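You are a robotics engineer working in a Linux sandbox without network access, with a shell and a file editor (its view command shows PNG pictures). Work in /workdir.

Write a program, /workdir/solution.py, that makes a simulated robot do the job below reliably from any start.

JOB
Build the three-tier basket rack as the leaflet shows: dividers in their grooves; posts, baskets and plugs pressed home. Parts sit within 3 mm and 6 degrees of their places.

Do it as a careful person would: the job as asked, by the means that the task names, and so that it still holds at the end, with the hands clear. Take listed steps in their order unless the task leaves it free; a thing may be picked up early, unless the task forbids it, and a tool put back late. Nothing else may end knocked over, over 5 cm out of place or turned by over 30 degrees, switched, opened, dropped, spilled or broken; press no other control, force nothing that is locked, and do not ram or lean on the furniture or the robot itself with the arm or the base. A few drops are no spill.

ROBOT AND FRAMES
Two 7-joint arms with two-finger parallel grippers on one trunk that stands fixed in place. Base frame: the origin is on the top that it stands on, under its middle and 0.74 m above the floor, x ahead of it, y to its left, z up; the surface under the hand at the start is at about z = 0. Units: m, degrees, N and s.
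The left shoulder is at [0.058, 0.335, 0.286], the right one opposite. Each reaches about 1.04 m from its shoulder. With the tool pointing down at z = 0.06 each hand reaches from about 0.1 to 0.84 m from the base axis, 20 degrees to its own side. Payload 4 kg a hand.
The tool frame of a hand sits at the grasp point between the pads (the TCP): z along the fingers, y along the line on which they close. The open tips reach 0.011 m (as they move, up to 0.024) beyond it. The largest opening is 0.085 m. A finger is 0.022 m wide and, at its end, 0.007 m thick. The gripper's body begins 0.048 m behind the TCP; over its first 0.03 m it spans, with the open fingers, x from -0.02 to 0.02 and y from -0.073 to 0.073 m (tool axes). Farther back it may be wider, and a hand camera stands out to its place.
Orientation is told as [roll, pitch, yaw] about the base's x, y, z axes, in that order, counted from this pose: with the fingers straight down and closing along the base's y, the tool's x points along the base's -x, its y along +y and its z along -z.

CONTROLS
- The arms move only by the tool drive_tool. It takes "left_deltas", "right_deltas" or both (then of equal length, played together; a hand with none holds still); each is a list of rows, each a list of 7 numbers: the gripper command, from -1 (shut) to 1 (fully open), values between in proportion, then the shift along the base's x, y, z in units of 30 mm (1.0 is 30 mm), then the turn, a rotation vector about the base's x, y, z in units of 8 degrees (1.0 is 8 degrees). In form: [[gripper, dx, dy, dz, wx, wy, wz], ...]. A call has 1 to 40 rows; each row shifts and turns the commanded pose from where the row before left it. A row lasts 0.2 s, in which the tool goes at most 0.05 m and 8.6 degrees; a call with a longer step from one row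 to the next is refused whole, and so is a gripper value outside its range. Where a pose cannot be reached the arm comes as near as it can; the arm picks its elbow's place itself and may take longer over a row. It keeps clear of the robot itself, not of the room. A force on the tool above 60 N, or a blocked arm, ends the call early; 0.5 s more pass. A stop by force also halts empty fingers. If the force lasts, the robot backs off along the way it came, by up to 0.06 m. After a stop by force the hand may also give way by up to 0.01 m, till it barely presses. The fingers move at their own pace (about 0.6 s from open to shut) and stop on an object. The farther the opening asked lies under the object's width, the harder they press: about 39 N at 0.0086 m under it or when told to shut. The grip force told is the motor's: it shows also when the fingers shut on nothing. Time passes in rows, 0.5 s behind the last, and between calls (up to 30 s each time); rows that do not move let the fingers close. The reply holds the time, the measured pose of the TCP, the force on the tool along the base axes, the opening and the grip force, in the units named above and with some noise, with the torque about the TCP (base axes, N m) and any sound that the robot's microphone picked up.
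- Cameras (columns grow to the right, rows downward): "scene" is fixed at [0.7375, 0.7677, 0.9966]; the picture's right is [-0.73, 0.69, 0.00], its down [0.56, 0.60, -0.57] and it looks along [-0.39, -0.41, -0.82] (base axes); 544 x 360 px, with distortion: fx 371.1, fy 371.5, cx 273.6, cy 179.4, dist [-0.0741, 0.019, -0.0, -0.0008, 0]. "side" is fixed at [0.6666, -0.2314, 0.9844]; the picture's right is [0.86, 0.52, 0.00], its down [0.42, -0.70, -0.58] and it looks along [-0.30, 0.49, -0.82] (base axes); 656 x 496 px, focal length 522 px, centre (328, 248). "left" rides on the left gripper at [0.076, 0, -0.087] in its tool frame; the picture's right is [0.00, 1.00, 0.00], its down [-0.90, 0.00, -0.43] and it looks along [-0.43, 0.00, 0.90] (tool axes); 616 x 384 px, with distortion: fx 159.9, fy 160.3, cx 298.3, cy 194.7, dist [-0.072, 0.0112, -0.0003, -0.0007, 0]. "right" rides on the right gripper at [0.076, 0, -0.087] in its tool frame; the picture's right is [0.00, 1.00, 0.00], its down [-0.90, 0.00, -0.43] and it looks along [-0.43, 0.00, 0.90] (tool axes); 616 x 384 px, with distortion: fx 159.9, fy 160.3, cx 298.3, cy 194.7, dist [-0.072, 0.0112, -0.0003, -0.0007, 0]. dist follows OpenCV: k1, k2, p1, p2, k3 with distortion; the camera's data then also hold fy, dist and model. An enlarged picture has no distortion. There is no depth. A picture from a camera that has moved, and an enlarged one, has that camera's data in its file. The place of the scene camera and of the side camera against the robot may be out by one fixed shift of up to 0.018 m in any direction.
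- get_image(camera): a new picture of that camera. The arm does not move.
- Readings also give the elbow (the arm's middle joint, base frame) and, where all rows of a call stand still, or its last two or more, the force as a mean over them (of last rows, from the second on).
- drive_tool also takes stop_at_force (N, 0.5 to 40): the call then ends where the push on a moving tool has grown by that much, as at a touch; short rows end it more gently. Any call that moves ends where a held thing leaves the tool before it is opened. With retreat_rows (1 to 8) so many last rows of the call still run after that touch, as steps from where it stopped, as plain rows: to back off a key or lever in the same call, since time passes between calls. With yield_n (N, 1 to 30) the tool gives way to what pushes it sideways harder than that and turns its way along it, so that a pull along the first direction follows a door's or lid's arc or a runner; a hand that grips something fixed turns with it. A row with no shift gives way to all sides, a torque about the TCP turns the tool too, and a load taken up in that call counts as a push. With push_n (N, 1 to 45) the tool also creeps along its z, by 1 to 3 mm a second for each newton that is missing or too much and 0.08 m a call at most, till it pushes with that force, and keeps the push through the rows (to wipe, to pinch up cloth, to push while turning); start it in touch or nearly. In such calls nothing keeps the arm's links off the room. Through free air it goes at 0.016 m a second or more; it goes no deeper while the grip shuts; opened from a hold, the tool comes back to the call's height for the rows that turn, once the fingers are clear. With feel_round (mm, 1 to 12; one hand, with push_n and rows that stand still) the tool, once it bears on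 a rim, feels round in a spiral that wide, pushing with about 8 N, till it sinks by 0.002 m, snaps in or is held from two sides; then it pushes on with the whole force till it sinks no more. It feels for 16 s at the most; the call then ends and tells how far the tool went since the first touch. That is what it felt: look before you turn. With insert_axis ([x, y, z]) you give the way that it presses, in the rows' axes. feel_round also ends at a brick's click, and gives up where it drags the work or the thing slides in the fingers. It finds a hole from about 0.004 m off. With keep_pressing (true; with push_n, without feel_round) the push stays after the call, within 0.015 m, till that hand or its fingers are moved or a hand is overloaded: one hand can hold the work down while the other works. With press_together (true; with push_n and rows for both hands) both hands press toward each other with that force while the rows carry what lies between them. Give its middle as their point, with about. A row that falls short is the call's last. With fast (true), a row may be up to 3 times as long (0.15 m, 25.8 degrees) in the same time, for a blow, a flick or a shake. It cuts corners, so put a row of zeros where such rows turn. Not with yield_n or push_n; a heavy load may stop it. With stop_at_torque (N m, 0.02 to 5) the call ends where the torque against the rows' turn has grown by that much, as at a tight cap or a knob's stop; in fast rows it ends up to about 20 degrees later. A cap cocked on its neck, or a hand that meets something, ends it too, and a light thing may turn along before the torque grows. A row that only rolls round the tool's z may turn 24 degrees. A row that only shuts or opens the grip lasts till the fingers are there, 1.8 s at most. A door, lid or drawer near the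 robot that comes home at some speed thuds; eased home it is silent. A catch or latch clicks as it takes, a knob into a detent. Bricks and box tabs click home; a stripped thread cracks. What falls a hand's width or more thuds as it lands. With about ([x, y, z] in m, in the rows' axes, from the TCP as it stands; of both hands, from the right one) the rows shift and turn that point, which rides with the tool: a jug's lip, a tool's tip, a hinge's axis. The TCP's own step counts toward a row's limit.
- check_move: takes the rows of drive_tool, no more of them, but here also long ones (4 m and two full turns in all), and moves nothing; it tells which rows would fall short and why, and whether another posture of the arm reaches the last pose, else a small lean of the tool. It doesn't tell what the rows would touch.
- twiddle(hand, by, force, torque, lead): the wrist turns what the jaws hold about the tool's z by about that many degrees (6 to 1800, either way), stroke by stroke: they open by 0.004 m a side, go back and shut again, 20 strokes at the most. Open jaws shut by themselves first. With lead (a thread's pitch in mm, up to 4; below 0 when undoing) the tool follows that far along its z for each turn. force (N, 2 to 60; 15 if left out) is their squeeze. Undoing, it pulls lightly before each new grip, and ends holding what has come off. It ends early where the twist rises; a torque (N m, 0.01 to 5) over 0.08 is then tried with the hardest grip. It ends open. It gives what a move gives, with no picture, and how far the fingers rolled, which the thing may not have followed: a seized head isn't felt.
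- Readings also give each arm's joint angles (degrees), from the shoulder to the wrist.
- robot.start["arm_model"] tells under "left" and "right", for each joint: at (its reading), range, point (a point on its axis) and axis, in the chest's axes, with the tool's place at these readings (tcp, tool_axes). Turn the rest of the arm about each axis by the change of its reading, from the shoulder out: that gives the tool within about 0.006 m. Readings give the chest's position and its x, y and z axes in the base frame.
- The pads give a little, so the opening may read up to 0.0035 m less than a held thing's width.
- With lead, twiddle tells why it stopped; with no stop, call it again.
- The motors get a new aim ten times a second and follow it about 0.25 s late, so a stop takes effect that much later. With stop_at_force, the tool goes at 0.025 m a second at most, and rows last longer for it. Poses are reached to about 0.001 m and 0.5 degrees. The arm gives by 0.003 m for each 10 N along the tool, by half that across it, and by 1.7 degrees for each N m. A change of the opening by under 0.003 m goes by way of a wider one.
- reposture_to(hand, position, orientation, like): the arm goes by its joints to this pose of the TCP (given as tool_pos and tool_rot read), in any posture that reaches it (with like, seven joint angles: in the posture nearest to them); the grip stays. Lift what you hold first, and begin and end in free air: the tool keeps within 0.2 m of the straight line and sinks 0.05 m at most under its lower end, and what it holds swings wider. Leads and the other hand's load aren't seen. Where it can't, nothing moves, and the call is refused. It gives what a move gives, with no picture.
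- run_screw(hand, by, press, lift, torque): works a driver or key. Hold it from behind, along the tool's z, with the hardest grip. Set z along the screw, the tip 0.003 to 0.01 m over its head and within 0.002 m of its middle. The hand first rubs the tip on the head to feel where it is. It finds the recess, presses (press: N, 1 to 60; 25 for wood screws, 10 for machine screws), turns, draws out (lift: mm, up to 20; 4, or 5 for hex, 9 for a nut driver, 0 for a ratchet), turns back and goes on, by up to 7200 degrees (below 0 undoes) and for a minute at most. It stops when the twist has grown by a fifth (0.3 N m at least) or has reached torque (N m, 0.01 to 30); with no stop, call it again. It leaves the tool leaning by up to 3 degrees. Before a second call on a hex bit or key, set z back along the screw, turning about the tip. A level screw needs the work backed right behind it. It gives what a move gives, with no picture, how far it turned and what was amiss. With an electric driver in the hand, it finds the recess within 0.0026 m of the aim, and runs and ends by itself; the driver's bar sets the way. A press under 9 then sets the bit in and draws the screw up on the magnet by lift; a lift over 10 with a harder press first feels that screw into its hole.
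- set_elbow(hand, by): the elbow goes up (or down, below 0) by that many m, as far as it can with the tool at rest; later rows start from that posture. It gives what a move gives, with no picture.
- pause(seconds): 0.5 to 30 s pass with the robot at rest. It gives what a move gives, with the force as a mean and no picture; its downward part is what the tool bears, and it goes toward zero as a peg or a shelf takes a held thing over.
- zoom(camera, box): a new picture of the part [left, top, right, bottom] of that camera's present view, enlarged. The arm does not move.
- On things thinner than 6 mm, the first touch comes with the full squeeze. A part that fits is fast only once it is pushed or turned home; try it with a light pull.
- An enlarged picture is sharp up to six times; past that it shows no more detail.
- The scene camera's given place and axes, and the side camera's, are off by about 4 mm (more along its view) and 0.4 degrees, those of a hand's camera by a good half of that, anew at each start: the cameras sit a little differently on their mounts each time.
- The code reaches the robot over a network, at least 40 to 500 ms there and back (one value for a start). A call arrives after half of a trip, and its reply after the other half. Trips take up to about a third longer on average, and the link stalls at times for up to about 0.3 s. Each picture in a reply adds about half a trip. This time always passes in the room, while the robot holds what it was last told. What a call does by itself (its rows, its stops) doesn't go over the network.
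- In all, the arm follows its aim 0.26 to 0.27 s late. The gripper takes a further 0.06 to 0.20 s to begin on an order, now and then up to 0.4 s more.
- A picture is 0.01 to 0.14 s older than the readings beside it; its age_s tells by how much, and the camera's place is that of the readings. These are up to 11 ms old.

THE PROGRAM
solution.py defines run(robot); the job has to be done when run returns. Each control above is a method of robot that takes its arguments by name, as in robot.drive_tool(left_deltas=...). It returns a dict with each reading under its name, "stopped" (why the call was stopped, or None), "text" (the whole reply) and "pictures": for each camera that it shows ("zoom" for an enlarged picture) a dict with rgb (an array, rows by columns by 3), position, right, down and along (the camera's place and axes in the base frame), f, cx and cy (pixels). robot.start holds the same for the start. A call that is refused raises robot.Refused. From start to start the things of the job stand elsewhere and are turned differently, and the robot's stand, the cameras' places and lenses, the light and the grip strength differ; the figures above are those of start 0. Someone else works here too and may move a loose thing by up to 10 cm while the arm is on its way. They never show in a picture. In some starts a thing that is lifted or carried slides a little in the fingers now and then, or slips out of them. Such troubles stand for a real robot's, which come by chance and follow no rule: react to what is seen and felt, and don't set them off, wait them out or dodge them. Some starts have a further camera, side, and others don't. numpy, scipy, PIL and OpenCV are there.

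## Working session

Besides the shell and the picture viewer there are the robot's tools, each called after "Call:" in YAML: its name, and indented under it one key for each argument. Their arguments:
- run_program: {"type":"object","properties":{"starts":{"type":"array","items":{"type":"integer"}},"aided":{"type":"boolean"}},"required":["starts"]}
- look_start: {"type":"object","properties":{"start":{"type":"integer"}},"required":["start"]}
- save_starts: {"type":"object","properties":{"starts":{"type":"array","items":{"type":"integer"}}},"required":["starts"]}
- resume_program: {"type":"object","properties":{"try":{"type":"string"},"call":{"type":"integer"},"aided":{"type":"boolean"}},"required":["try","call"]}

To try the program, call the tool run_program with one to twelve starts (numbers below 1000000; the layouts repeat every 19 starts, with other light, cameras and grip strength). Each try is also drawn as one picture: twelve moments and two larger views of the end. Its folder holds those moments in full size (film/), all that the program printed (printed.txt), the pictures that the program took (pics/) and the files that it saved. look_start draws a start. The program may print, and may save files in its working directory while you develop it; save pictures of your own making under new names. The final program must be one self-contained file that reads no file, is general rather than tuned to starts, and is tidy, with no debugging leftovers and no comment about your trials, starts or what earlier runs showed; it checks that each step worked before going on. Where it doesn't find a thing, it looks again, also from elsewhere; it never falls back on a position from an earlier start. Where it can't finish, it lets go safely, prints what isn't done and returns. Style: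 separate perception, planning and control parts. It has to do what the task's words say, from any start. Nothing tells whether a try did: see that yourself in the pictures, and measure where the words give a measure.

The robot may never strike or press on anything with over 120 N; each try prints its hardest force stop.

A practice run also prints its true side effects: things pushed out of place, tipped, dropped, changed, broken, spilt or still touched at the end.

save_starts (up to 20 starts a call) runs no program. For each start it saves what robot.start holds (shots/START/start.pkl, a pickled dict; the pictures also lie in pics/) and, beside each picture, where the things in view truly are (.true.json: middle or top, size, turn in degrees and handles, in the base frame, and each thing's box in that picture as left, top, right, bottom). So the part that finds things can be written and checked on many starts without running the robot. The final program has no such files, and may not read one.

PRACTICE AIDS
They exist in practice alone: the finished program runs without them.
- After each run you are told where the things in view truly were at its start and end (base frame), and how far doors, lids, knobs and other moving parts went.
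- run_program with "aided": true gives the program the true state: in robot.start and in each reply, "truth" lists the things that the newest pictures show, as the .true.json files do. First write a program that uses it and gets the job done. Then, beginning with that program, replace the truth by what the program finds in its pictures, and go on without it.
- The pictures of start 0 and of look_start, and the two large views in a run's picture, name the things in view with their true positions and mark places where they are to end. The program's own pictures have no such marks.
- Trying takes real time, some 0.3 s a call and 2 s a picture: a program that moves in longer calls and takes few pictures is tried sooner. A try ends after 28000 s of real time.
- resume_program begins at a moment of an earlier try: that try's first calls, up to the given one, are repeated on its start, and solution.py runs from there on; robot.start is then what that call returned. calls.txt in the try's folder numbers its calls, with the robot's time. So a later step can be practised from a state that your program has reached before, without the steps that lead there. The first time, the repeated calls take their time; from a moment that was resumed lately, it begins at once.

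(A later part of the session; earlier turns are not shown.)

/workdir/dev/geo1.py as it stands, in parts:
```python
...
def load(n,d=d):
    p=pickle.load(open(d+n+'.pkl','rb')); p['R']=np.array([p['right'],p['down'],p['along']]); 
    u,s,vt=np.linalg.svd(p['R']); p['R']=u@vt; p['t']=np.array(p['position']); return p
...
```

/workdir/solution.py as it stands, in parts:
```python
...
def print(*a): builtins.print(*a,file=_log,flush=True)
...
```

```bash
cd /workdir && cat shots/0/pics/000_scene.true.json | head -c 2500; echo; cat shots/0/pics/000_left.json; dev/mm 4 1.0 'shots/[0-9]/pics/000_scene.png' 'shots/1[0-1]/pics/000_scene.png'
```

```text
{"time_s": 0.0, "things": [{"name": "grey divider", "centre": [0.385, 0.55, 0.037], "size": [0.002, 0.122, 0.049], "yaw": 90.0, "tilt": 0, "foot_top_z": [0.012, 0.061], "box": [300, 245, 330, 278]}, {"name": "grey divider", "centre": [0.385, 0.595, 0.037], "size": [0.002, 0.122, 0.049], "yaw": 90.0, "tilt": 0, "foot_top_z": [0.012, 0.061], "box": [312, 256, 343, 289]}, {"name": "grey divider", "centre": [0.385, 0.64, 0.037], "size": [0.002, 0.122, 0.049], "yaw": 90.0, "tilt": 0, "foot_top_z": [0.012, 0.061], "box": [325, 266, 355, 301]}, {"name": "grey divider", "centre": [0.385, 0.685, 0.037], "size": [0.002, 0.122, 0.049], "yaw": 90.0, "tilt": 0, "foot_top_z": [0.012, 0.061], "box": [337, 278, 369, 313]}, {"name": "pink basket", "centre": [0.192, -0.032, 0.036], "size": [0.244, 0.156, 0.048], "yaw": 68.0, "tilt": 0, "foot_top_z": [0.012, 0.06], "box": [208, 86, 264, 145]}, {"name": "yellow basket", "centre": [0.218, 0.605, 0.036], "size": [0.244, 0.156, 0.048], "yaw": 90.0, "tilt": 0, "foot_top_z": [0.012, 0.06], "box": [321, 192, 420, 282]}, {"name": "short post", "centre": [0.415, -0.105, 0.067], "size": [0.017, 0.017, 0.105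], "yaw": 90.0, "tilt": 0, "foot_top_z": [0.015, 0.119], "box": [163, 119, 174, 141]}, {"name": "short post", "centre": [0.415, -0.059, 0.067], "size": [0.017, 0.017, 0.105], "yaw": 90.0, "tilt": 0, "foot_top_z": [0.015, 0.119], "box": [170, 126, 181, 149]}, {"name": "short post", "centre": [0.415, -0.013, 0.067], "size": [0.017, 0.017, 0.105], "yaw": 90.0, "tilt": 0, "foot_top_z": [0.015, 0.119], "box": [179, 134, 189, 156]}, {"name": "short post", "centre": [0.415, 0.033, 0.067], "size": [0.017, 0.017, 0.105], "yaw": 90.0, "tilt": 0, "foot_top_z": [0.015, 0.119], "box": [187, 142, 197, 164]}, {"name": "short post", "centre": [0.35, -0.105, 0.067], "size": [0.017, 0.017, 0.105], "yaw": 90.0, "tilt": 0, "foot_top_z": [0.015, 0.119], "box": [179, 109, 189, 132]}, {"name": "short post", "centre": [0.35, -0.059, 0.067], "size": [0.017, 0.017, 0.105], "yaw": 90.0, "tilt": 0, "foot_top_z": [0.015, 0.119], "box": [186, 117, 197, 139]}, {"name": "short post", "centre": [0.35, -0.013, 0.067], "size": [0.017, 0.017, 0.105], "yaw": 90.0, "tilt": 0, "foot_top_z": [0.015, 0.119], "box": [195, 123, 204, 146]}, {"name": "short post", "centre": [0.35, 0.033, 0.067], "size": [0.017, 0.017, 0.105], "yaw": 90.0, "tilt": 0, "foot_top_z": [0.015, 0.119], "box": [203, 131, 213, 153]}, {"name": "domed plug", "centre": [0.343, 0.125, 0.024], "size": [0.02
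{"position": [0.2635, 0.4999, 0.4604], "right": [0.0002, 1.0, 0.0001], "down": [0.9031, -0.0003, 0.4295], "along": [0.4295, -0.0001, -0.9031], "f": 159.9, "cx": 298.3, "cy": 194.7, "fy": 160.3, "dist": [-0.072, 0.0112, -0.0003, -0.0007, 0], "model": "radial", "age_s": 0.049}
```

View /workdir/tmp/m.png

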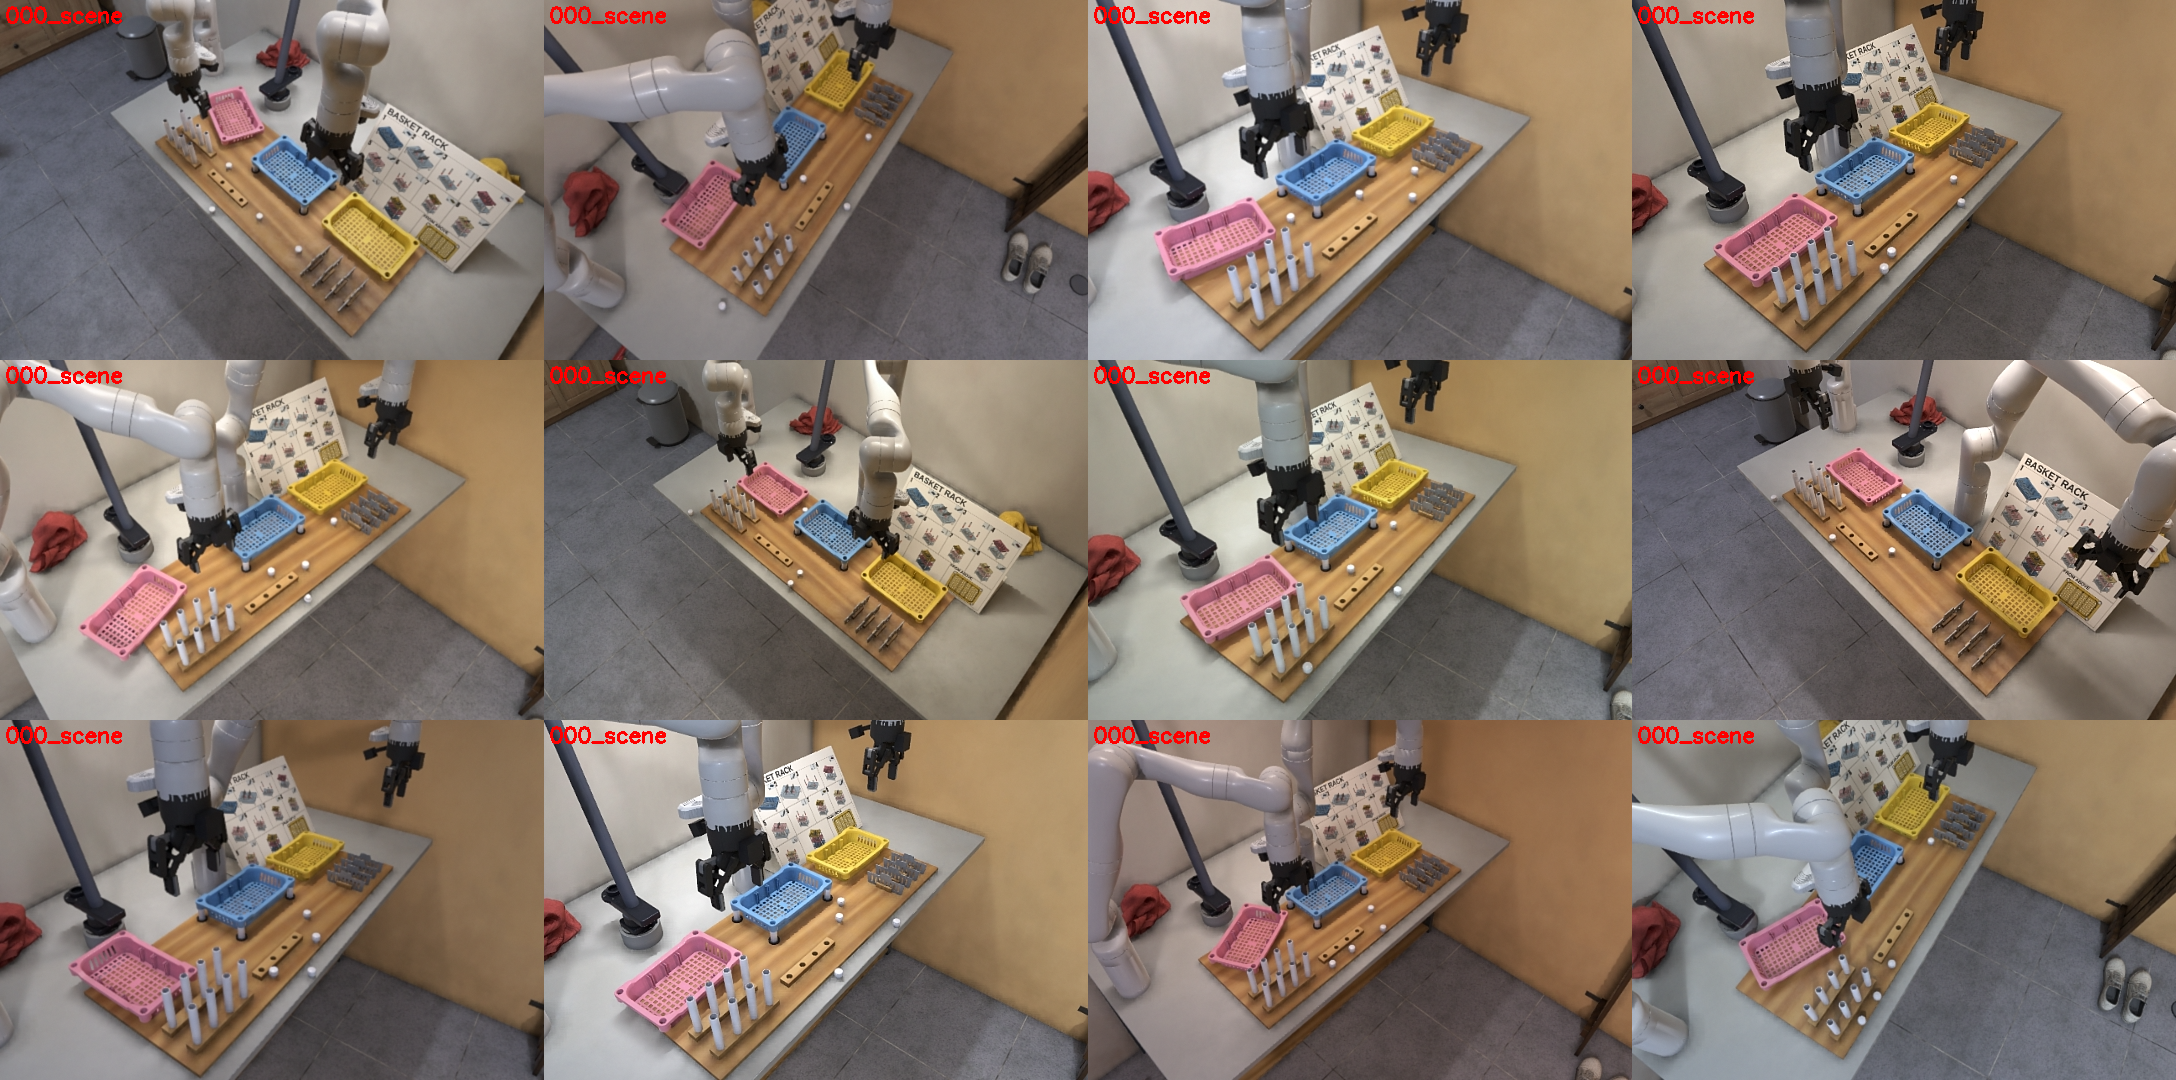

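```bash
cd /workdir && ls runs/009_start3/*.png runs/009_start5/*.png runs/009_start7/*.png runs/007_start0/*.png | xargs -n1 basename | tr '\n' ' '; dev/mm 3 1.0 'runs/009_start3/[pdb]?.png' 'runs/009_start5/[pdb]?.png' 'runs/009_start7/[pdb]?.png'
```

```text
film.png lb0.png lb1.png lb2.png lb3.png lb4.png lb5.png lb6.png ly0.png ly1.png ly2.png ly3.png ly4.png ly5.png plug0.png plug1.png plug2.png rb0.png rb1.png rb2.png rp0.png rp1.png rp2.png d0.png d1.png d2.png d3.png d4.png d5.png film.png film.png p0.png p1.png p2.png p3.png p4.png p5.png p6.png p7.png p8.png b0.png b1.png b2.png b3.png b4.png b5.png b6.png film.png 
```

View /workdir/tmp/m.png

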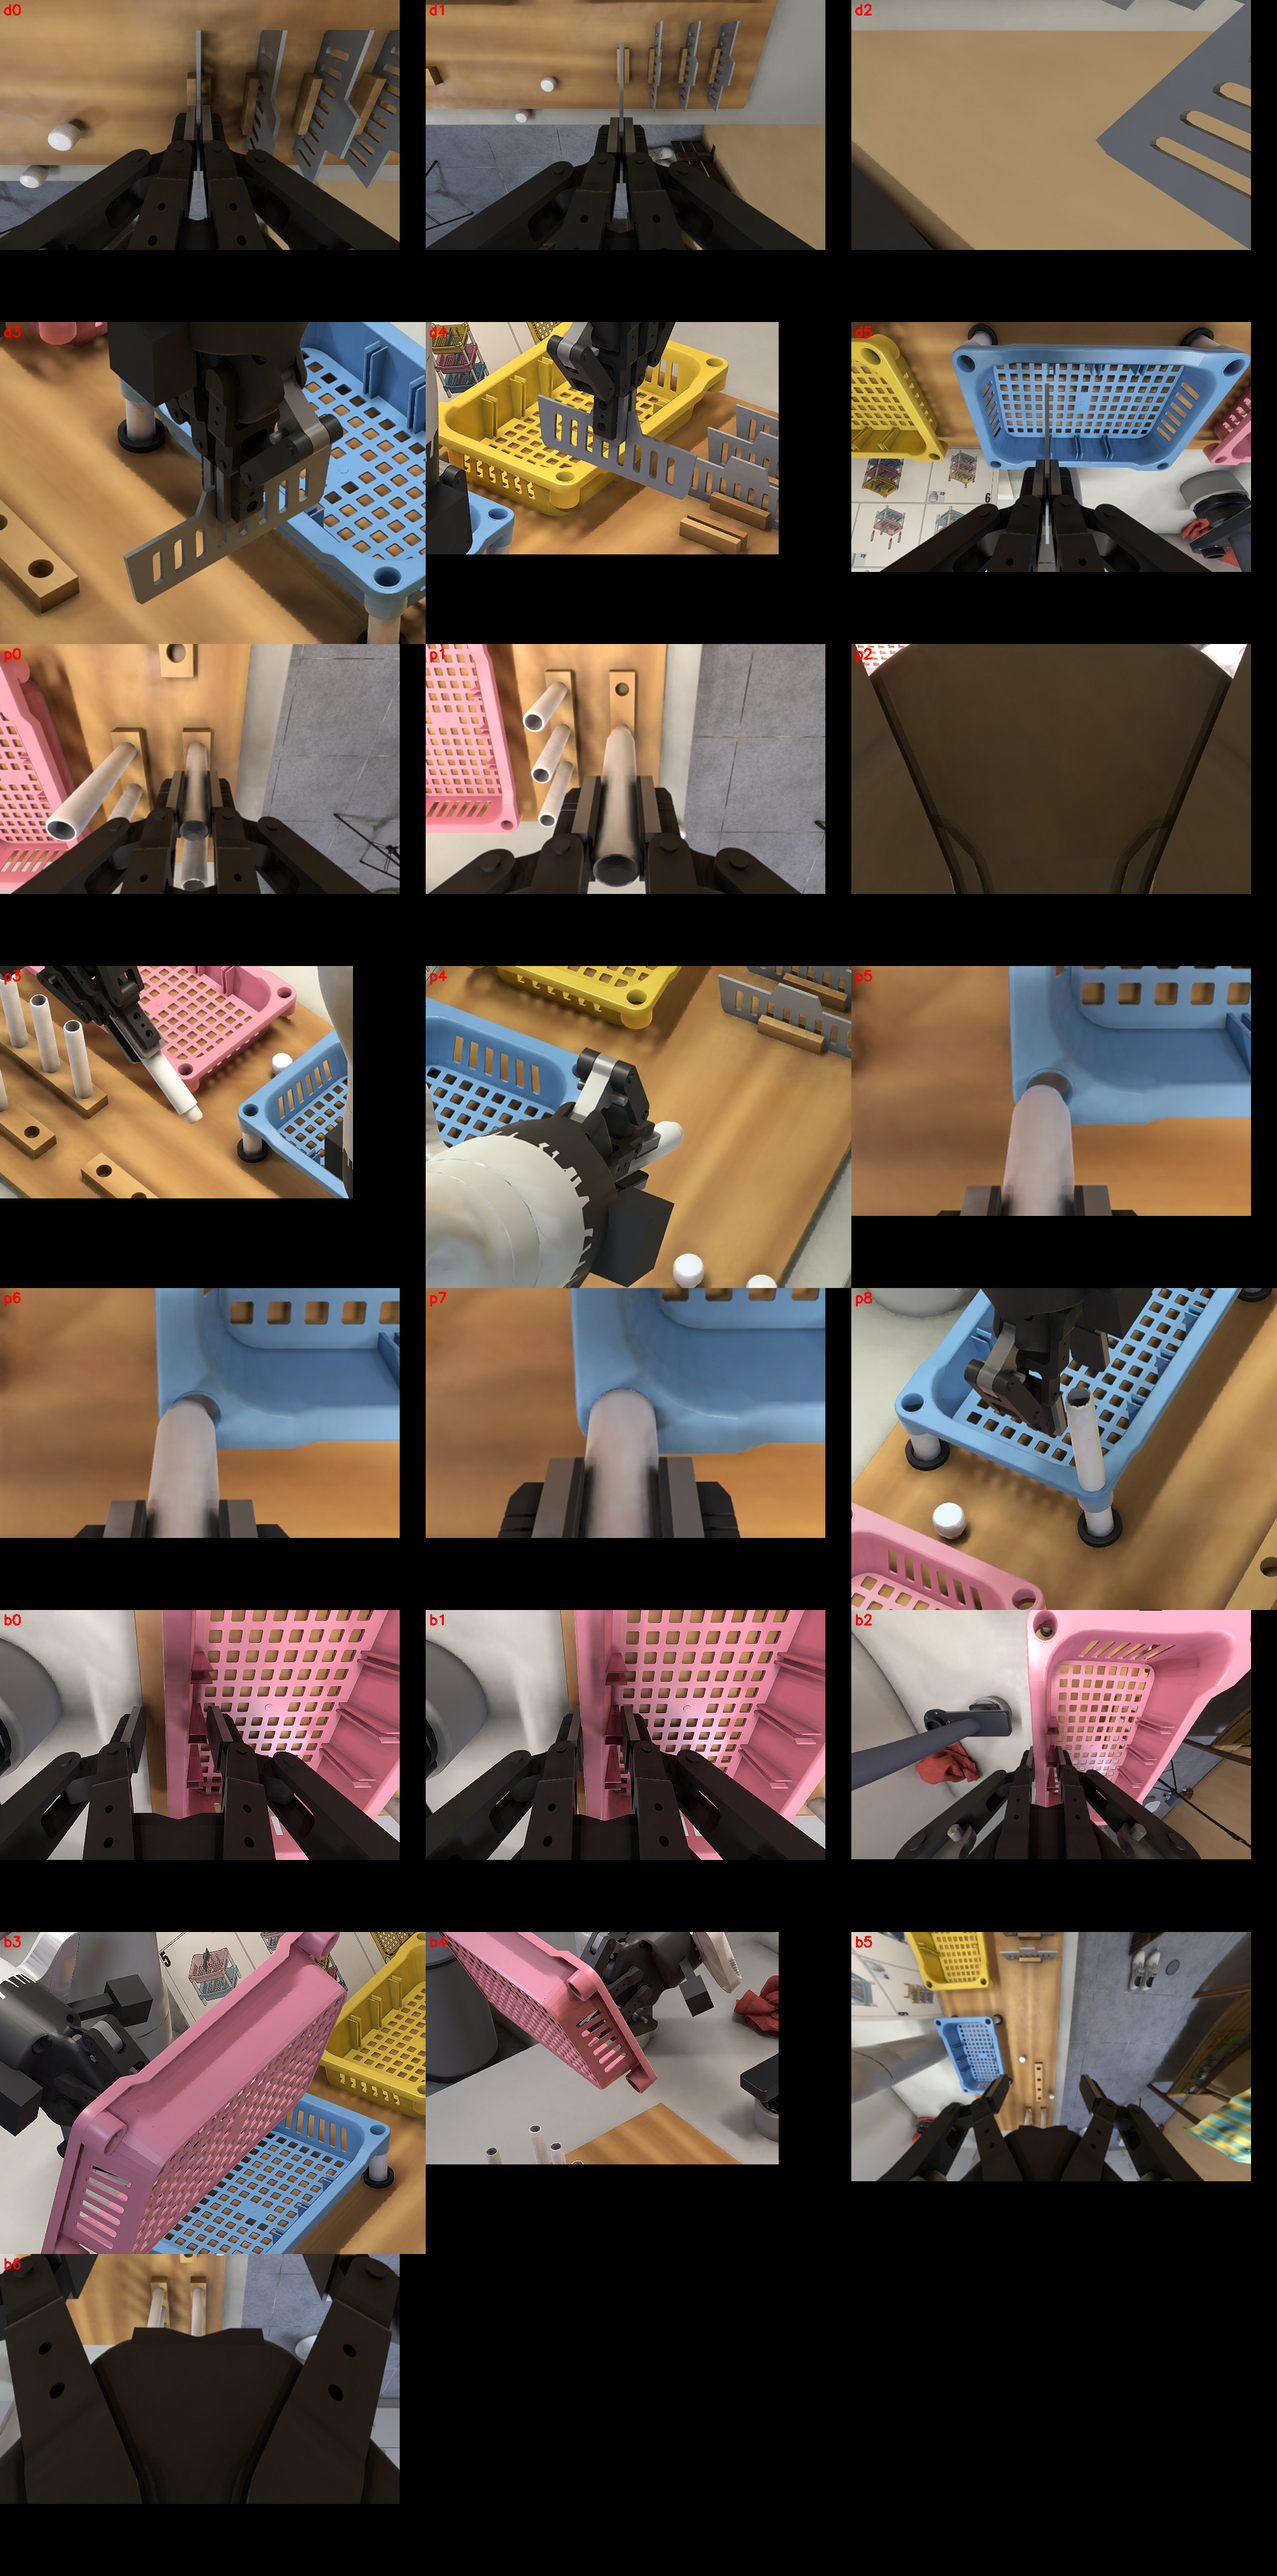

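```bash
mkdir -p /workdir/src && cd /workdir && cat > src/00_head.py <<'EOF'
"""Builds the three-tier basket rack.

The parts of this file, in order: the kit's measures, perception, planning, control and the job.
Poses are 4 x 4 matrices in the base frame; lengths are in m, angles in degrees unless named otherwise.
"""
import heapq
import itertools
from dataclasses import dataclass, field

import cv2
import numpy as np
from scipy.optimize import least_squares
from scipy.spatial.transform import Rotation

HANDS = ("left", "right")
UP = np.array([0.0, 0.0, 1.0])


class Trouble(Exception):
    """A step did not work."""


# ======================================================================================
# Poses
# ======================================================================================

def pose_of(position=(0, 0, 0), rotation=None):
    pose = np.eye(4)
    pose[:3, 3] = position
    if rotation is not None:
        pose[:3, :3] = rotation
    return pose


def turned(axes, angles):
    return Rotation.from_euler(axes, angles, degrees=True).as_matrix()


def level_pose(position, yaw=0.0):
    return pose_of(position, turned("z", yaw))


FINGERS_DOWN = np.diag([-1.0, 1.0, -1.0])


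def tool_pose(position, yaw=0.0, pitch=0.0, roll=0.0):
    return pose_of(position, turned("xyz", [roll, pitch, yaw]) @ FINGERS_DOWN)


def shifted(pose, shift):
    moved = pose.copy()
    moved[..., :3, 3] += shift
    return moved


def inverse(pose):
    return pose_of(-pose[:3, :3].T @ pose[:3, 3], pose[:3, :3].T)


def transform(pose, points):
    return np.asarray(points, float) @ pose[:3, :3].T + pose[:3, 3]


def nudged(pose, step):
    """The pose after a shift and a rotation vector (rad), both in its own axes."""
    return pose @ pose_of(step[:3], Rotation.from_rotvec(step[3:6]).as_matrix())


def yaw_of(pose):
    return np.degrees(np.arctan2(pose[1, 0], pose[0, 0]))


def lean_of(pose):
    return np.degrees(np.arccos(np.clip(pose[2, 2], -1, 1)))


def angle_between(a, b):
    return np.degrees(Rotation.from_matrix(a[:3, :3].T @ b[:3, :3]).magnitude())


def gap_between(a, b):
    return np.linalg.norm(a[:3, 3] - b[:3, 3])


def unit(vectors):
    vectors = np.asarray(vectors, float)
    return vectors / np.maximum(np.linalg.norm(vectors, axis=-1, keepdims=True), 1e-12)


def lattice(*axes):
    return np.array(list(itertools.product(*axes)), float)


EOF
cat > src/10_kit.py <<'EOF'
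# ======================================================================================
# The kit. Each part's frame sits in the middle of its top, z up, x along its long side.
# ======================================================================================

BOARD = 0.012
BASKET_HALF = (0.122, 0.078)
BASKET_HEIGHT = 0.048
SOCKETS = lattice((-0.110, 0.110), (-0.066, 0.066), (0,))
TIER = 0.105
POST_LENGTH, POST_RADIUS, SPIGOT = 0.105, 0.0085, 0.012
DIVIDER_HEIGHT = 0.049
PLUG_HEIGHT, PLUG_RADIUS, PLUG_DOME = 0.023, 0.010, 0.013

# Solids as rounded boxes: middle, half sizes, rounding.
SOLIDS = {
    "basket": [((0, s * 0.071, -0.026), (0.115, 0.007, 0.022), 0) for s in (-1, 1)]
    + [((s * 0.115, 0, -0.024), (0.007, 0.078, 0.024), 0) for s in (-1, 1)]
    + [((0, 0, -0.046), (0.110, 0.066, 0.002), 0)],
    "post": [((0, 0, -POST_LENGTH / 2), (0, 0, POST_LENGTH / 2 - 0.006), POST_RADIUS)],
    "divider": [((0, 0, -0.031), (0.061, 0.0012, 0.018), 0), ((0, 0, -0.007), (0.018, 0.0012, 0.007), 0)],
    "plug": [((0, 0, -PLUG_HEIGHT / 2), (0, 0, 0.003), PLUG_RADIUS)],
}


def _balls(points, radius):
    return np.column_stack([points, np.full(len(points), radius)])


# The same solids as balls (x, y, z, radius), for a part that is carried.
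BALLS = {
    "basket": np.vstack([
        _balls(lattice(np.linspace(-0.114, 0.114, 13), (-0.070, 0.070), (-0.008,)), 0.008),
        _balls(lattice((-0.114, 0.114), np.linspace(-0.05, 0.05, 6), (-0.008,)), 0.008),
        _balls(lattice(np.linspace(-0.099, 0.099, 11), np.linspace(-0.055, 0.055, 6), (-0.040,)), 0.008)]),
    "post": _balls(lattice((0,), (0,), np.linspace(-0.097, -0.008, 9)), POST_RADIUS),
    "divider": _balls(lattice(np.linspace(-0.057, 0.057, 11), (0,), (-0.045, -0.031, -0.017)), 0.004),
    "plug": _balls(lattice((0,), (0,), (-0.009, -0.014)), 0.009),
}


@dataclass(eq=False)
class Part:
    kind: str
    pose: np.ndarray
    colour: str = ""
    fitted: bool = False


EOF
cat > src/30_planning.py <<'EOF'
# ======================================================================================
# Planning: the arms' kinematics, clearances and routes
# ======================================================================================

class Linkage:
    """One arm's kinematics, for many postures at a time. Joint angles are in rad."""

    def __init__(self, start, hand):
        model = start["arm_model"][hand]
        chest = pose_of(start["chest position"], np.array(start["chest axes"]).T)
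        self.zero = np.radians(model["at"])
        self.limits = np.radians(model["range"])
        self.points = transform(chest, model["point"])
        self.axes = unit(np.array(model["axis"]) @ chest[:3, :3].T)
        self.tool = chest @ pose_of(model["tcp"], Rotation.from_matrix(np.array(model["tool_axes"]).T).as_matrix())
        self.shoulder = self.points[1]

    def forward(self, q):
        """The tool's poses, and a point and the axis of each joint."""
        q = np.atleast_2d(q)
        turn, shift = np.tile(np.eye(3), (len(q), 1, 1)), np.zeros((len(q), 3))
        points, axes = np.empty((len(q), 7, 3)), np.empty((len(q), 7, 3))
        for i in range(7):
            points[:, i], axes[:, i] = turn @ self.points[i] + shift, turn @ self.axes[i]
            cross = np.cross(np.eye(3), self.axes[i])
            angle = (q[:, i] - self.zero[i])[:, None, None]
            turn = turn @ (np.eye(3) + np.sin(angle) * cross + (1 - np.cos(angle)) * (cross @ cross))
            shift = points[:, i] - turn @ self.points[i]
        poses = np.tile(np.eye(4), (len(q), 1, 1))
        poses[:, :3, :3], poses[:, :3, 3] = turn @ self.tool[:3, :3], turn @ self.tool[:3, 3] + shift
        return poses, points, axes

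    def _first_guess(self, goals):
        q = np.tile(np.sign(self.zero[3]) * np.radians([0, 15, 0, 95, 0, 70, 0]), (len(goals), 1))
        _, points, _ = self.forward(q[:1])
        ahead = points[0, 5] - self.shoulder
        wrists = goals[:, :3, 3] - 0.31 * goals[:, :3, 2] - self.shoulder
        swing = np.arctan2(wrists[:, 1], wrists[:, 0]) - np.arctan2(ahead[1], ahead[0])
        q[:, 0] = _wrapped(swing * np.sign(self.axes[0, 2]))
        poses, _, axes = self.forward(q)
        have, want = poses[:, :3, 1], goals[:, :3, 1]
        q[:, 6] = np.arctan2((np.cross(have, want) * axes[:, 6]).sum(1), (have * want).sum(1))
        return q

    def solve(self, goals, near=None):
        """Elbow-up postures for the poses, and how far (rad) each stays inside the joints' limits."""
        goals = np.reshape(goals, (-1, 4, 4))
        q = self._first_guess(goals) if near is None else np.broadcast_to(near, (len(goals), 7)).copy()
        free, open_ = [0, 1, 3, 4, 5, 6], np.arange(len(goals))
        for _ in range(40):
            poses, points, axes = self.forward(q[open_])
            twist = Rotation.from_matrix(goals[open_, :3, :3] @ poses[:, :3, :3].transpose(0, 2, 1)).as_rotvec()
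            error = np.hstack([goals[open_, :3, 3] - poses[:, :3, 3], 0.3 * twist])
            jacobian = np.concatenate([np.cross(axes, poses[:, None, :3, 3] - points), 0.3 * axes], 2)[:, free]
            normal = jacobian @ jacobian.transpose(0, 2, 1) + 1e-5 * np.eye(6)
            step = np.linalg.solve(normal, jacobian @ error[..., None])[..., 0]
            step *= np.minimum(1, 0.35 / np.maximum(np.abs(step).max(1, keepdims=True), 1e-9))
            q[np.ix_(open_, free)] += step
            open_ = open_[np.linalg.norm(error, axis=1) > 1e-4]
            if not len(open_):
                break
        if near is None:
            q = _wrapped(q)
        slack = np.minimum(q - self.limits[:, 0], self.limits[:, 1] - q)
        slack[:, 3] = np.minimum(slack[:, 3], np.abs(q[:, 3]) - np.radians(15))
        slack[:, 5] = np.minimum(slack[:, 5], np.sign(self.zero[3]) * q[:, 5] - np.radians(5))
        slack = slack.min(1)
        slack[open_] = -1.0
        return q, slack


def _wrapped(angles):
    return (angles + np.pi) % (2 * np.pi) - np.pi


def tip_length(opening):
    """How far the finger tips reach beyond the TCP."""
    return float(np.interp(opening, (0, 0.02, 0.042, 0.064, 0.085), (0.024, 0.024, 0.022, 0.018, 0.011)))


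def finger_balls(opening):
    half, tip = opening / 2, tip_length(opening)
    side = [(0.0065, half + 0.0045, tip - 0.004, 0.0045), (0.005, half + 0.007, tip - 0.014, 0.007),
            (0.005, half + 0.007, tip - 0.026, 0.007), (0.005, half + 0.010, tip - 0.036, 0.009)]
    return np.array([(i * x, j * y, z, r) for x, y, z, r in side for i in (-1, 1) for j in (-1, 1)])


def palm_balls(opening):
    half, tip, knuckle = opening / 2, tip_length(opening), 0.048 + 0.15 * opening
    side = [(0.006, half + 0.017, tip - 0.049, 0.014), (0.006, (half + 0.017 + knuckle) / 2, tip - 0.070, 0.014),
            (0.006, knuckle, tip - 0.092, 0.015)]
    links = [(i * x, j * y, z, r) for x, y, z, r in side for i in (-1, 1) for j in (-1, 1)]
    body = [(0, -0.016, -0.070, 0.023), (0, 0.016, -0.070, 0.023), (0, 0, -0.098, 0.038), (0, 0, -0.125, 0.042),
            (-0.043, 0, -0.102, 0.024), (0.080, 0, -0.100, 0.027), (0.050, 0, -0.110, 0.020),
            (0.058, -0.028, -0.155, 0.024), (0.058, 0, -0.155, 0.024), (0.058, 0.028, -0.155, 0.024)]
    wrist = [(0, 0, z, 0.046) for z in (-0.16, -0.20, -0.24, -0.28)]
    return np.array(links + body + wrist)


def arm_balls(points):
    """Balls along the upper arm and the forearm, from the joints' points of many postures."""
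    shoulder, elbow, wrist = points[:, 1, None], points[:, 3, None], points[:, 5, None]
    upper = shoulder + np.linspace(0.07, 1, 14)[:, None] * (elbow - shoulder)
    fore = elbow + np.linspace(0.12, 1, 8)[:, None] * (wrist - elbow)
    return np.concatenate([upper, fore], 1), np.r_[[0.050] * 13, 0.062, [0.048] * 7, 0.056]


class Obstacles:
    """Rounded boxes, each a pose with half sizes and a rounding."""

    def __init__(self, boxes):
        self.turns = np.array([pose[:3, :3] for pose, _, _ in boxes])
        self.middles = np.array([pose[:3, 3] for pose, _, _ in boxes])
        self.halves = np.array([half for _, half, _ in boxes], float)
        self.roundings = np.array([rounding for _, _, rounding in boxes], float)

    def clearance(self, centres, radii, most=0.06):
        """The least gap of each set of balls; centres has the shape (sets, balls, 3)."""
        gaps = np.full(len(centres), most)
        reach = np.abs(self.turns) @ self.halves[..., None]
        reach = reach[..., 0] + (self.roundings + radii.max() + most)[:, None]
        low, high = centres.min(1), centres.max(1)
        for i in range(len(self.middles)):
            near = ((low < self.middles[i] + reach[i]) & (high > self.middles[i] - reach[i])).all(1)
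            if near.any():
                out = np.abs((centres[near] - self.middles[i]) @ self.turns[i]) - self.halves[i]
                distance = np.linalg.norm(np.maximum(out, 0), axis=2) + np.minimum(out.max(2), 0)
                gaps[near] = np.minimum(gaps[near], (distance - radii).min(1) - self.roundings[i])
        return gaps


def boxes_of(part):
    return [(part.pose @ pose_of(middle), half, rounding) for middle, half, rounding in SOLIDS[part.kind]]


@dataclass
class Load:
    """A held part and its pose in the tool frame."""
    part: Part
    pose: np.ndarray


@dataclass
class Workshop:
    """What is known to stand in the room."""
    parts: list = field(default_factory=list)
    fixtures: list = field(default_factory=list)

    def loose(self, kind):
        return [part for part in self.parts if part.kind == kind and not part.fitted]


class Planner:
    """Finds postures and routes for one arm that keep clear of the room and of the other arm."""

    ROUTE_MARGIN = 0.022

    def __init__(self, linkage, workshop):
        self.linkage, self.workshop = linkage, workshop
        self.other_arm = []

    def body(self, q, opening):
        """The arm and its hand as obstacles for the other arm."""
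        poses, points, _ = self.linkage.forward(q)
        centres, radii = arm_balls(points)
        boxes = [(pose_of(centre), (0, 0, 0), radius + 0.02) for centre, radius in zip(centres[0, ::2], radii[::2])]
        boxes.append((poses[0] @ pose_of((0.02, 0, -0.19)), (0.03, 0.025, 0.12), 0.07))
        boxes.append((poses[0] @ pose_of((0, 0, -0.02)), (0, opening / 2, 0.02), 0.045))
        return boxes + [self._column()]

    def _column(self):
        x, y, z = self.linkage.shoulder
        return pose_of((x, y, z / 2)), (0, 0, z / 2), 0.056

    def _obstacles(self, without, extra=()):
        boxes = [box for part in self.workshop.parts if part not in without for box in boxes_of(part)]
        return Obstacles(boxes + self.workshop.fixtures + self.other_arm + list(extra))

    def clearance(self, q, opening, load=None, touching=(), fingers=True):
        """The least gap for each posture. The fingers and the load may come near the parts in touching."""
        poses, points, _ = self.linkage.forward(q)
        held = [load.part] if load else []

        def gaps(balls, without):
            centres = balls[:, :3] @ poses[:, :3, :3].transpose(0, 2, 1) + poses[:, None, :3, 3]
            upper, radii = arm_balls(points)
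            to_arm = np.linalg.norm(centres[:, :, None] - upper[:, None, :10:2], axis=3) - radii[0]
            return np.minimum(self._obstacles(without, [self._column()]).clearance(centres, balls[:, 3]),
                              (to_arm.min(2) - balls[:, 3]).min(1))

        least = np.minimum(self._obstacles(held).clearance(*arm_balls(points)) + 0.004, gaps(palm_balls(opening), held))
        if fingers:
            least = np.minimum(least, gaps(finger_balls(opening), held + list(touching)))
        if load:
            balls = BALLS[load.part.kind].copy()
            balls[:, :3] = transform(load.pose, balls[:, :3])
            least = np.minimum(least, gaps(balls, held + list(touching)))
        return least

    def _stations(self, q, opening, load):
        """Clear postures above and beyond the tool's place at q."""
        pose = self.linkage.forward(q)[0][0]
        outward = unit((pose[:3, 3] - self.linkage.shoulder) * (1, 1, 0))
        goals = [shifted(pose, rise * UP + out * way) for rise in (0, 0.05, 0.11, 0.19, 0.29, 0.40)
                 for out, way in ((0, outward), (0.08, outward), (0.18, outward), (0.12, np.array([1.0, 0, 0])))
                 if (rise or out) and pose[2, 3] + rise < 0.58]
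        postures, slack = self.linkage.solve(np.array(goals), near=q)
        postures = postures[slack > 0.02]
        return postures[self.clearance(postures, opening, load) > self.ROUTE_MARGIN] if len(postures) else postures

    def _leg_is_clear(self, a, b, ends, opening, load):
        share = np.linspace(0, 1, 2 + int(np.degrees(np.abs(b - a)[:6].sum() + np.abs(b - a)[6] / 3) / 2.0))
        postures = a + share[:, None] * (b - a)
        places = self.linkage.forward(postures)[0][:, :3, 3]
        from_a, from_b = (np.linalg.norm(places - places[i], axis=1) for i in (0, -1))
        needed = np.minimum(self.ROUTE_MARGIN, np.minimum(ends[0] + 0.1 * from_a, ends[1] + 0.1 * from_b) - 0.002)
        coarse = slice(None, None, 5)
        return all((self.clearance(postures[part], opening, load) >= needed[part]).all() for part in (coarse, slice(None)))

    def route(self, start, goal, opening, load=None):
        """Postures to pass from start to goal, the goal included, or None."""
        ends = self.clearance(np.array([start, goal]), opening, load)
        if self._leg_is_clear(start, goal, ends, opening, load):
            return [goal]
        nodes = np.vstack([start, goal, self._stations(start, opening, load), self._stations(goal, opening, load)])
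        gaps = np.r_[ends, np.full(len(nodes) - 2, 1.0)]
        steps = np.abs(nodes[:, None] - nodes[None])
        cost = steps.max(2) + 0.15 * steps.sum(2) + 0.3
        queue, settled = [(0.0, 0.0, (0,))], set()
        while queue:
            _, so_far, path = heapq.heappop(queue)
            at = path[-1]
            if at in settled or (len(path) > 1 and not self._leg_is_clear(
                    nodes[path[-2]], nodes[at], gaps[[path[-2], at]], opening, load)):
                continue
            if at == 1:
                return [nodes[i] for i in path[1:]]
            settled.add(at)
            for i in set(range(len(nodes))) - settled:
                heapq.heappush(queue, (so_far + cost[at, i] + (cost[i, 1] if i != 1 else 0), so_far + cost[at, i], path + (i,)))
        return None

    def rate_approaches(self, goals, retreats, opening, load=None, touching=(), final_opening=None):
        """For tool poses that are reached in a straight line from goal + retreat: the postures at the
        line's start and a margin (m), below 0 where the line is out of reach or not clear."""
        goals = np.asarray(goals)
        retreats = np.broadcast_to(retreats, (len(goals), 3))
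        postures, slack = self.linkage.solve(shifted(goals, retreats))
        margin = np.full(len(goals), 0.03)
        q = postures.copy()
        for share in (1.0, 0.0, 0.33, 0.66):
            alive = np.flatnonzero((slack > np.radians(2.5)) & (margin > 0))
            if not len(alive):
                break
            q[alive], here = self.linkage.solve(shifted(goals[alive], share * retreats[alive]), near=postures[alive])
            slack[alive] = np.minimum(slack[alive], here)
            near = touching if share < 1 else ()
            margin[alive] = np.minimum(margin[alive], self.clearance(q[alive], opening, load, near))
            if final_opening is not None:
                margin[alive] = np.minimum(margin[alive], self.clearance(q[alive], final_opening, None, near))
        return postures, np.minimum(margin, (np.degrees(slack) - 2.5) * 0.002)


EOF
cat > src/40_control.py <<'EOF'
# ======================================================================================
# Control: the arms' moves, with what they felt and heard
# ======================================================================================

class Link:
    """Calls the robot and keeps its latest readings."""

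    def __init__(self, robot):
        self.robot, self.readings = robot, dict(robot.start)

    def call(self, control, **arguments):
        try:
            reply = getattr(self.robot, control)(**arguments)
        except self.robot.Refused as refusal:
            raise Trouble(f"{control} was refused: {refusal}") from refusal
        self.readings.update(reply)
        return reply


def heard(reply, *sounds):
    lines = [line for line in reply["text"].splitlines() if "heard" in line]
    return sum(line.count(sound) for line in lines for sound in sounds)


class Arm:
    """One arm with its gripper."""

    SHIFT_UNIT, TURN_UNIT = 0.030, 8.0
    OPENINGS, COMMANDS = (0, 0.013, 0.021, 0.030, 0.042, 0.064, 0.085), (-1, -0.7, -0.5, -0.3, 0, 0.5, 1)

    def __init__(self, link, hand, workshop):
        self.link, self.hand = link, hand
        self.linkage = Linkage(link.readings, hand)
        self.planner = Planner(self.linkage, workshop)
        self.command = 1.0
        self.load = None

    def _reading(self, name):
        return np.array(self.link.readings[f"{self.hand}_{name}"], float)

    @property
    def pose(self):
        roll, pitch, yaw = self._reading("tool_rot")
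        return tool_pose(self._reading("tool_pos"), yaw, pitch, roll)

    @property
    def posture(self):
        return np.radians(self._reading("joint angles"))

    @property
    def opening(self):
        return float(self._reading("grip_width"))

    @property
    def force(self):
        return self._reading("contact_force")

    def _drive(self, steps, **options):
        rows = [[self.command, *map(float, step[:3] / self.SHIFT_UNIT), *map(float, step[3:] / self.TURN_UNIT)]
                for step in np.asarray(steps, float)]
        return self.link.call("drive_tool", **{f"{self.hand}_deltas": rows}, **options)

    def set_opening(self, opening):
        self.command = float(np.interp(opening, self.OPENINGS, self.COMMANDS))
        return self._drive(np.zeros((1, 6)))

    def settle_at(self, pose, posture):
        """Goes by the joints to a pose close by or along a leg that is known to be clear."""
        angles = Rotation.from_matrix(pose[:3, :3] @ FINGERS_DOWN).as_euler("xyz", degrees=True)
        reply = self.link.call("reposture_to", hand=self.hand, position=pose[:3, 3].tolist(),
                               orientation=angles.tolist(), like=np.degrees(posture).tolist())
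        if reply["stopped"]:
            raise Trouble(f"the {self.hand} arm was stopped: {reply['stopped']}")

    def travel(self, pose, posture=None):
        """Goes to the pose by a clear route."""
        if posture is None:
            (posture,), (slack,) = self.linkage.solve(pose, near=self.posture)
            if slack <= 0:
                raise Trouble("a pose is out of reach")
        here = self.posture
        route = self.planner.route(here, posture, self.opening, self.load)
        if route is None:
            raise Trouble(f"the {self.hand} arm has no clear route")
        stops = []
        for station in route:
            pieces = 1 + int(np.degrees(np.abs(station - here)[:6].max()) / 55)
            stops += [here + (station - here) * (i + 1) / pieces for i in range(pieces)]
            here = station
        for stop in stops[:-1]:
            self.settle_at(self.linkage.forward(stop)[0][0], stop)
        self.settle_at(pose, posture)

    def glide(self, shift, turn=(0, 0, 0), step=0.012, **options):
        """Moves the tool in a straight line; turn is a rotation vector."""
        rows = int(np.clip(np.ceil(max(np.linalg.norm(shift) / step, np.linalg.norm(turn) / 3)), 1, 40))
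        return self._drive(np.tile(np.r_[shift, turn] / rows, (rows, 1)), **options)

    def probe(self, shift, force, step=0.004):
        """Moves in a straight line until the push has grown by the force; tells whether it did."""
        return self.glide(np.asarray(shift, float), step=step, stop_at_force=force)

    def push(self, force, way=-UP, rows=6, **options):
        """Presses along the way with the force."""
        return self._drive(np.zeros((rows, 6)), push_n=force, insert_axis=list(map(float, way)), **options)


EOF
cat > dev/debug.py <<'EOF'


# ---------------------------------------------------------------- development only
import builtins, pickle, time as _time
np.set_printoptions(suppress=True, precision=4, linewidth=200)
_log = open('log.txt', 'w')
def log(*a): builtins.print(*a, file=_log, flush=True)
STARTS={(0.338, 0.5): 0, (0.391, 0.427): 1, (0.431, 0.456): 2, (0.375, 0.461): 3, (0.409, 0.575): 4, (0.365, 0.548): 5, (0.395, 0.433): 6, (0.212, 0.78): 7, (0.475, 0.599): 8, (0.37, 0.506): 9, (0.388, 0.468): 10, (0.393, 0.427): 11, (0.369, 0.507): 12, (0.463, 0.523): 13, (0.446, 0.559): 14, (0.453, 0.53): 15, (0.414, 0.628): 16, (0.411, 0.474): 17, (0.382, 0.461): 18, (0.442, 0.609): 19}
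def start_no(robot):
    p=robot.start['left_tool_pos']
    return min(STARTS.items(),key=lambda kv:abs(kv[0][0]-p[0])+abs(kv[0][1]-p[1]))[1]
_call = Link.call
_n = [0]
_keys = set()
def _logged(self, control, **a):
    _n[0] += 1
    try:
        r = _call(self, control, **a)
    except Trouble as e:
        log(f'#{_n[0]} {control} REFUSED', str(e)[:300]); raise
    if control in ('zoom', 'get_image'):
        for k, p in r['pictures'].items():
            q = dict(p); q['readings'] = {k: v for k, v in self.readings.items() if k.startswith(('left_', 'right_', 'truth'))}; q['camera'] = a['camera']
            q['rgb'] = None
            cv2.imwrite(f'c{_n[0]:04d}.png', p['rgb'][:, :, ::-1]); pickle.dump(q, open(f'c{_n[0]:04d}.pkl', 'wb'))
        log(f'#{_n[0]} {control}', a); return r
    h = a.get('hand') or ('left' if 'left_deltas' in a else 'right')
    d = ''
    if control == 'drive_tool':
        rows = np.array(a[h + '_deltas']); d = f'g={rows[-1,0]:.2f} d={(rows[:,1:4].sum(0)*30).round(1)} n={len(rows)} ' + str({k: v for k, v in a.items() if 'deltas' not in k})
    if control == 'reposture_to':
        d = f"err={((np.array(r[h+'_tool_pos'])-a['position'])*1000).round(1)} dq={np.abs(np.array(r[h+'_joint angles'])-a['like']).max():.1f}"
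    log(f"#{_n[0]} t={r['t']:.1f} {h[0]} {control[:5]} {d} -> {r[h+'_tool_pos']} {r[h+'_tool_rot']} F{r[h+'_contact_force']} T{r[h+'_ft_torque']} w={r[h+'_grip_width']}", 'STOP:' + str(r['stopped'])[:60] if r['stopped'] else '')
    for l in r['text'].split('\n'):
        if not l.startswith(('t:', 'left_', 'right_', 'chest')) and 'allow a turn' not in l and l.strip(): log('      >>', l[:330])
    new = set(r) - _keys
    if new and _keys: log('      newkeys', {k: str(r[k])[:80] for k in new})
    _keys.update(r)
    return r
Link.call = _logged
EOF
cat > dev/build <<'EOF'
#!/bin/bash
# dev/build            -> final file;   dev/build extra.py ... -> with debug and extras appended
cd /workdir
if [ $# -eq 0 ]; then cat src/*.py > solution.py; else cat src/*.py dev/debug.py "$@" > solution.py; fi
python -c "import ast;ast.parse(open('solution.py').read())" && wc -l solution.py
EOF
chmod +x dev/build; cat src/*.py > tmp/core.py; cat > tmp/t1.py <<'EOF'
import sys,time,pickle; sys.path.insert(0,'tmp')
from core import *
np.set_printoptions(suppress=True,precision=3,linewidth=160)
s=pickle.load(open('shots/3/start.pkl','rb'))
for h in HANDS:
    L=Linkage(s,h)
    for p in [(0.152,0.41,0.146),(0.152,0.19,0.146),(0.284,0.41,0.146),(0.218,0.34,0.07),(0.152,0.41,0.29),(0.284,0.41,0.29),(0.415,-0.105,0.1)]:
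        C=[(y,t) for t in (0,-10,-20,-30,10,20,30) for y in range(0,360,15)]
        t0=time.time(); q,sl=L.solve(np.array([tool_pose(p,y,t) for y,t in C])); dt=time.time()-t0
        sl=np.degrees(sl).reshape(7,-1)
        print(h,p,'best slack by pitch',sl.max(1).round(0),'n ok',(sl>2).sum(1),round(dt,3))
EOF
python tmp/t1.py
```

```text
left (0.152, 0.41, 0.146) best slack by pitch [-6. -0.  5. 11. -1.  5.  6.] n ok [ 0  0  7 10  0  4  6] 0.071
left (0.152, 0.19, 0.146) best slack by pitch [-1.  6. 13. 19.  6. 10. 12.] n ok [ 0  9 11 13  7  9 10] 0.056
left (0.284, 0.41, 0.146) best slack by pitch [ 9. 17. 24. 31. 16. 20. 20.] n ok [23 20 16 16 18 14 14] 0.064
left (0.218, 0.34, 0.07) best slack by pitch [-11.  -3.   6.  13.  -3.   4.   3.] n ok [ 0  0  6 10  0  2  4] 0.165
left (0.152, 0.41, 0.29) best slack by pitch [17. 21. 24. 26. 20. 21. 20.] n ok [23 23 24 23 23 22 21] 0.049
left (0.284, 0.41, 0.29) best slack by pitch [28. 34. 34. 32. 32. 33. 32.] n ok [23 23 24 24 23 22 22] 0.042
left (0.415, -0.105, 0.1) best slack by pitch [52. 56. 53. 55. 56. 53. 55.] n ok [23 24 24 23 23 23 22] 0.063
right (0.152, 0.41, 0.146) best slack by pitch [-57.  12.  30.  44.  14.  38.  44.] n ok [ 0  6  9 10  6  9 10] 0.221
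right (0.152, 0.19, 0.146) best slack by pitch [54. 56. 56. 56. 56. 56. 56.] n ok [23 23 24 24 23 23 23] 0.055
right (0.284, 0.41, 0.146) best slack by pitch [-57. -57.  22.  40. -57.  28.  40.] n ok [0 0 6 8 0 7 9] 0.227
right (0.218, 0.34, 0.07) best slack by pitch [24. 39. 44. 47. 44. 44. 47.] n ok [23 16 13 12 17 14 13] 0.166
right (0.152, 0.41, 0.29) best slack by pitch [-57. -57.  14.  29. -57.  18.  41.] n ok [0 0 5 8 0 5 8] 0.234
right (0.284, 0.41, 0.29) best slack by pitch [-57. -57.  -3.  23. -57.  -1.  32.] n ok [0 0 0 5 0 0 6] 0.243
right (0.415, -0.105, 0.1) best slack by pitch [36. 47. 53. 49. 42. 42. 39.] n ok [23 23 24 23 23 23 22] 0.059
```

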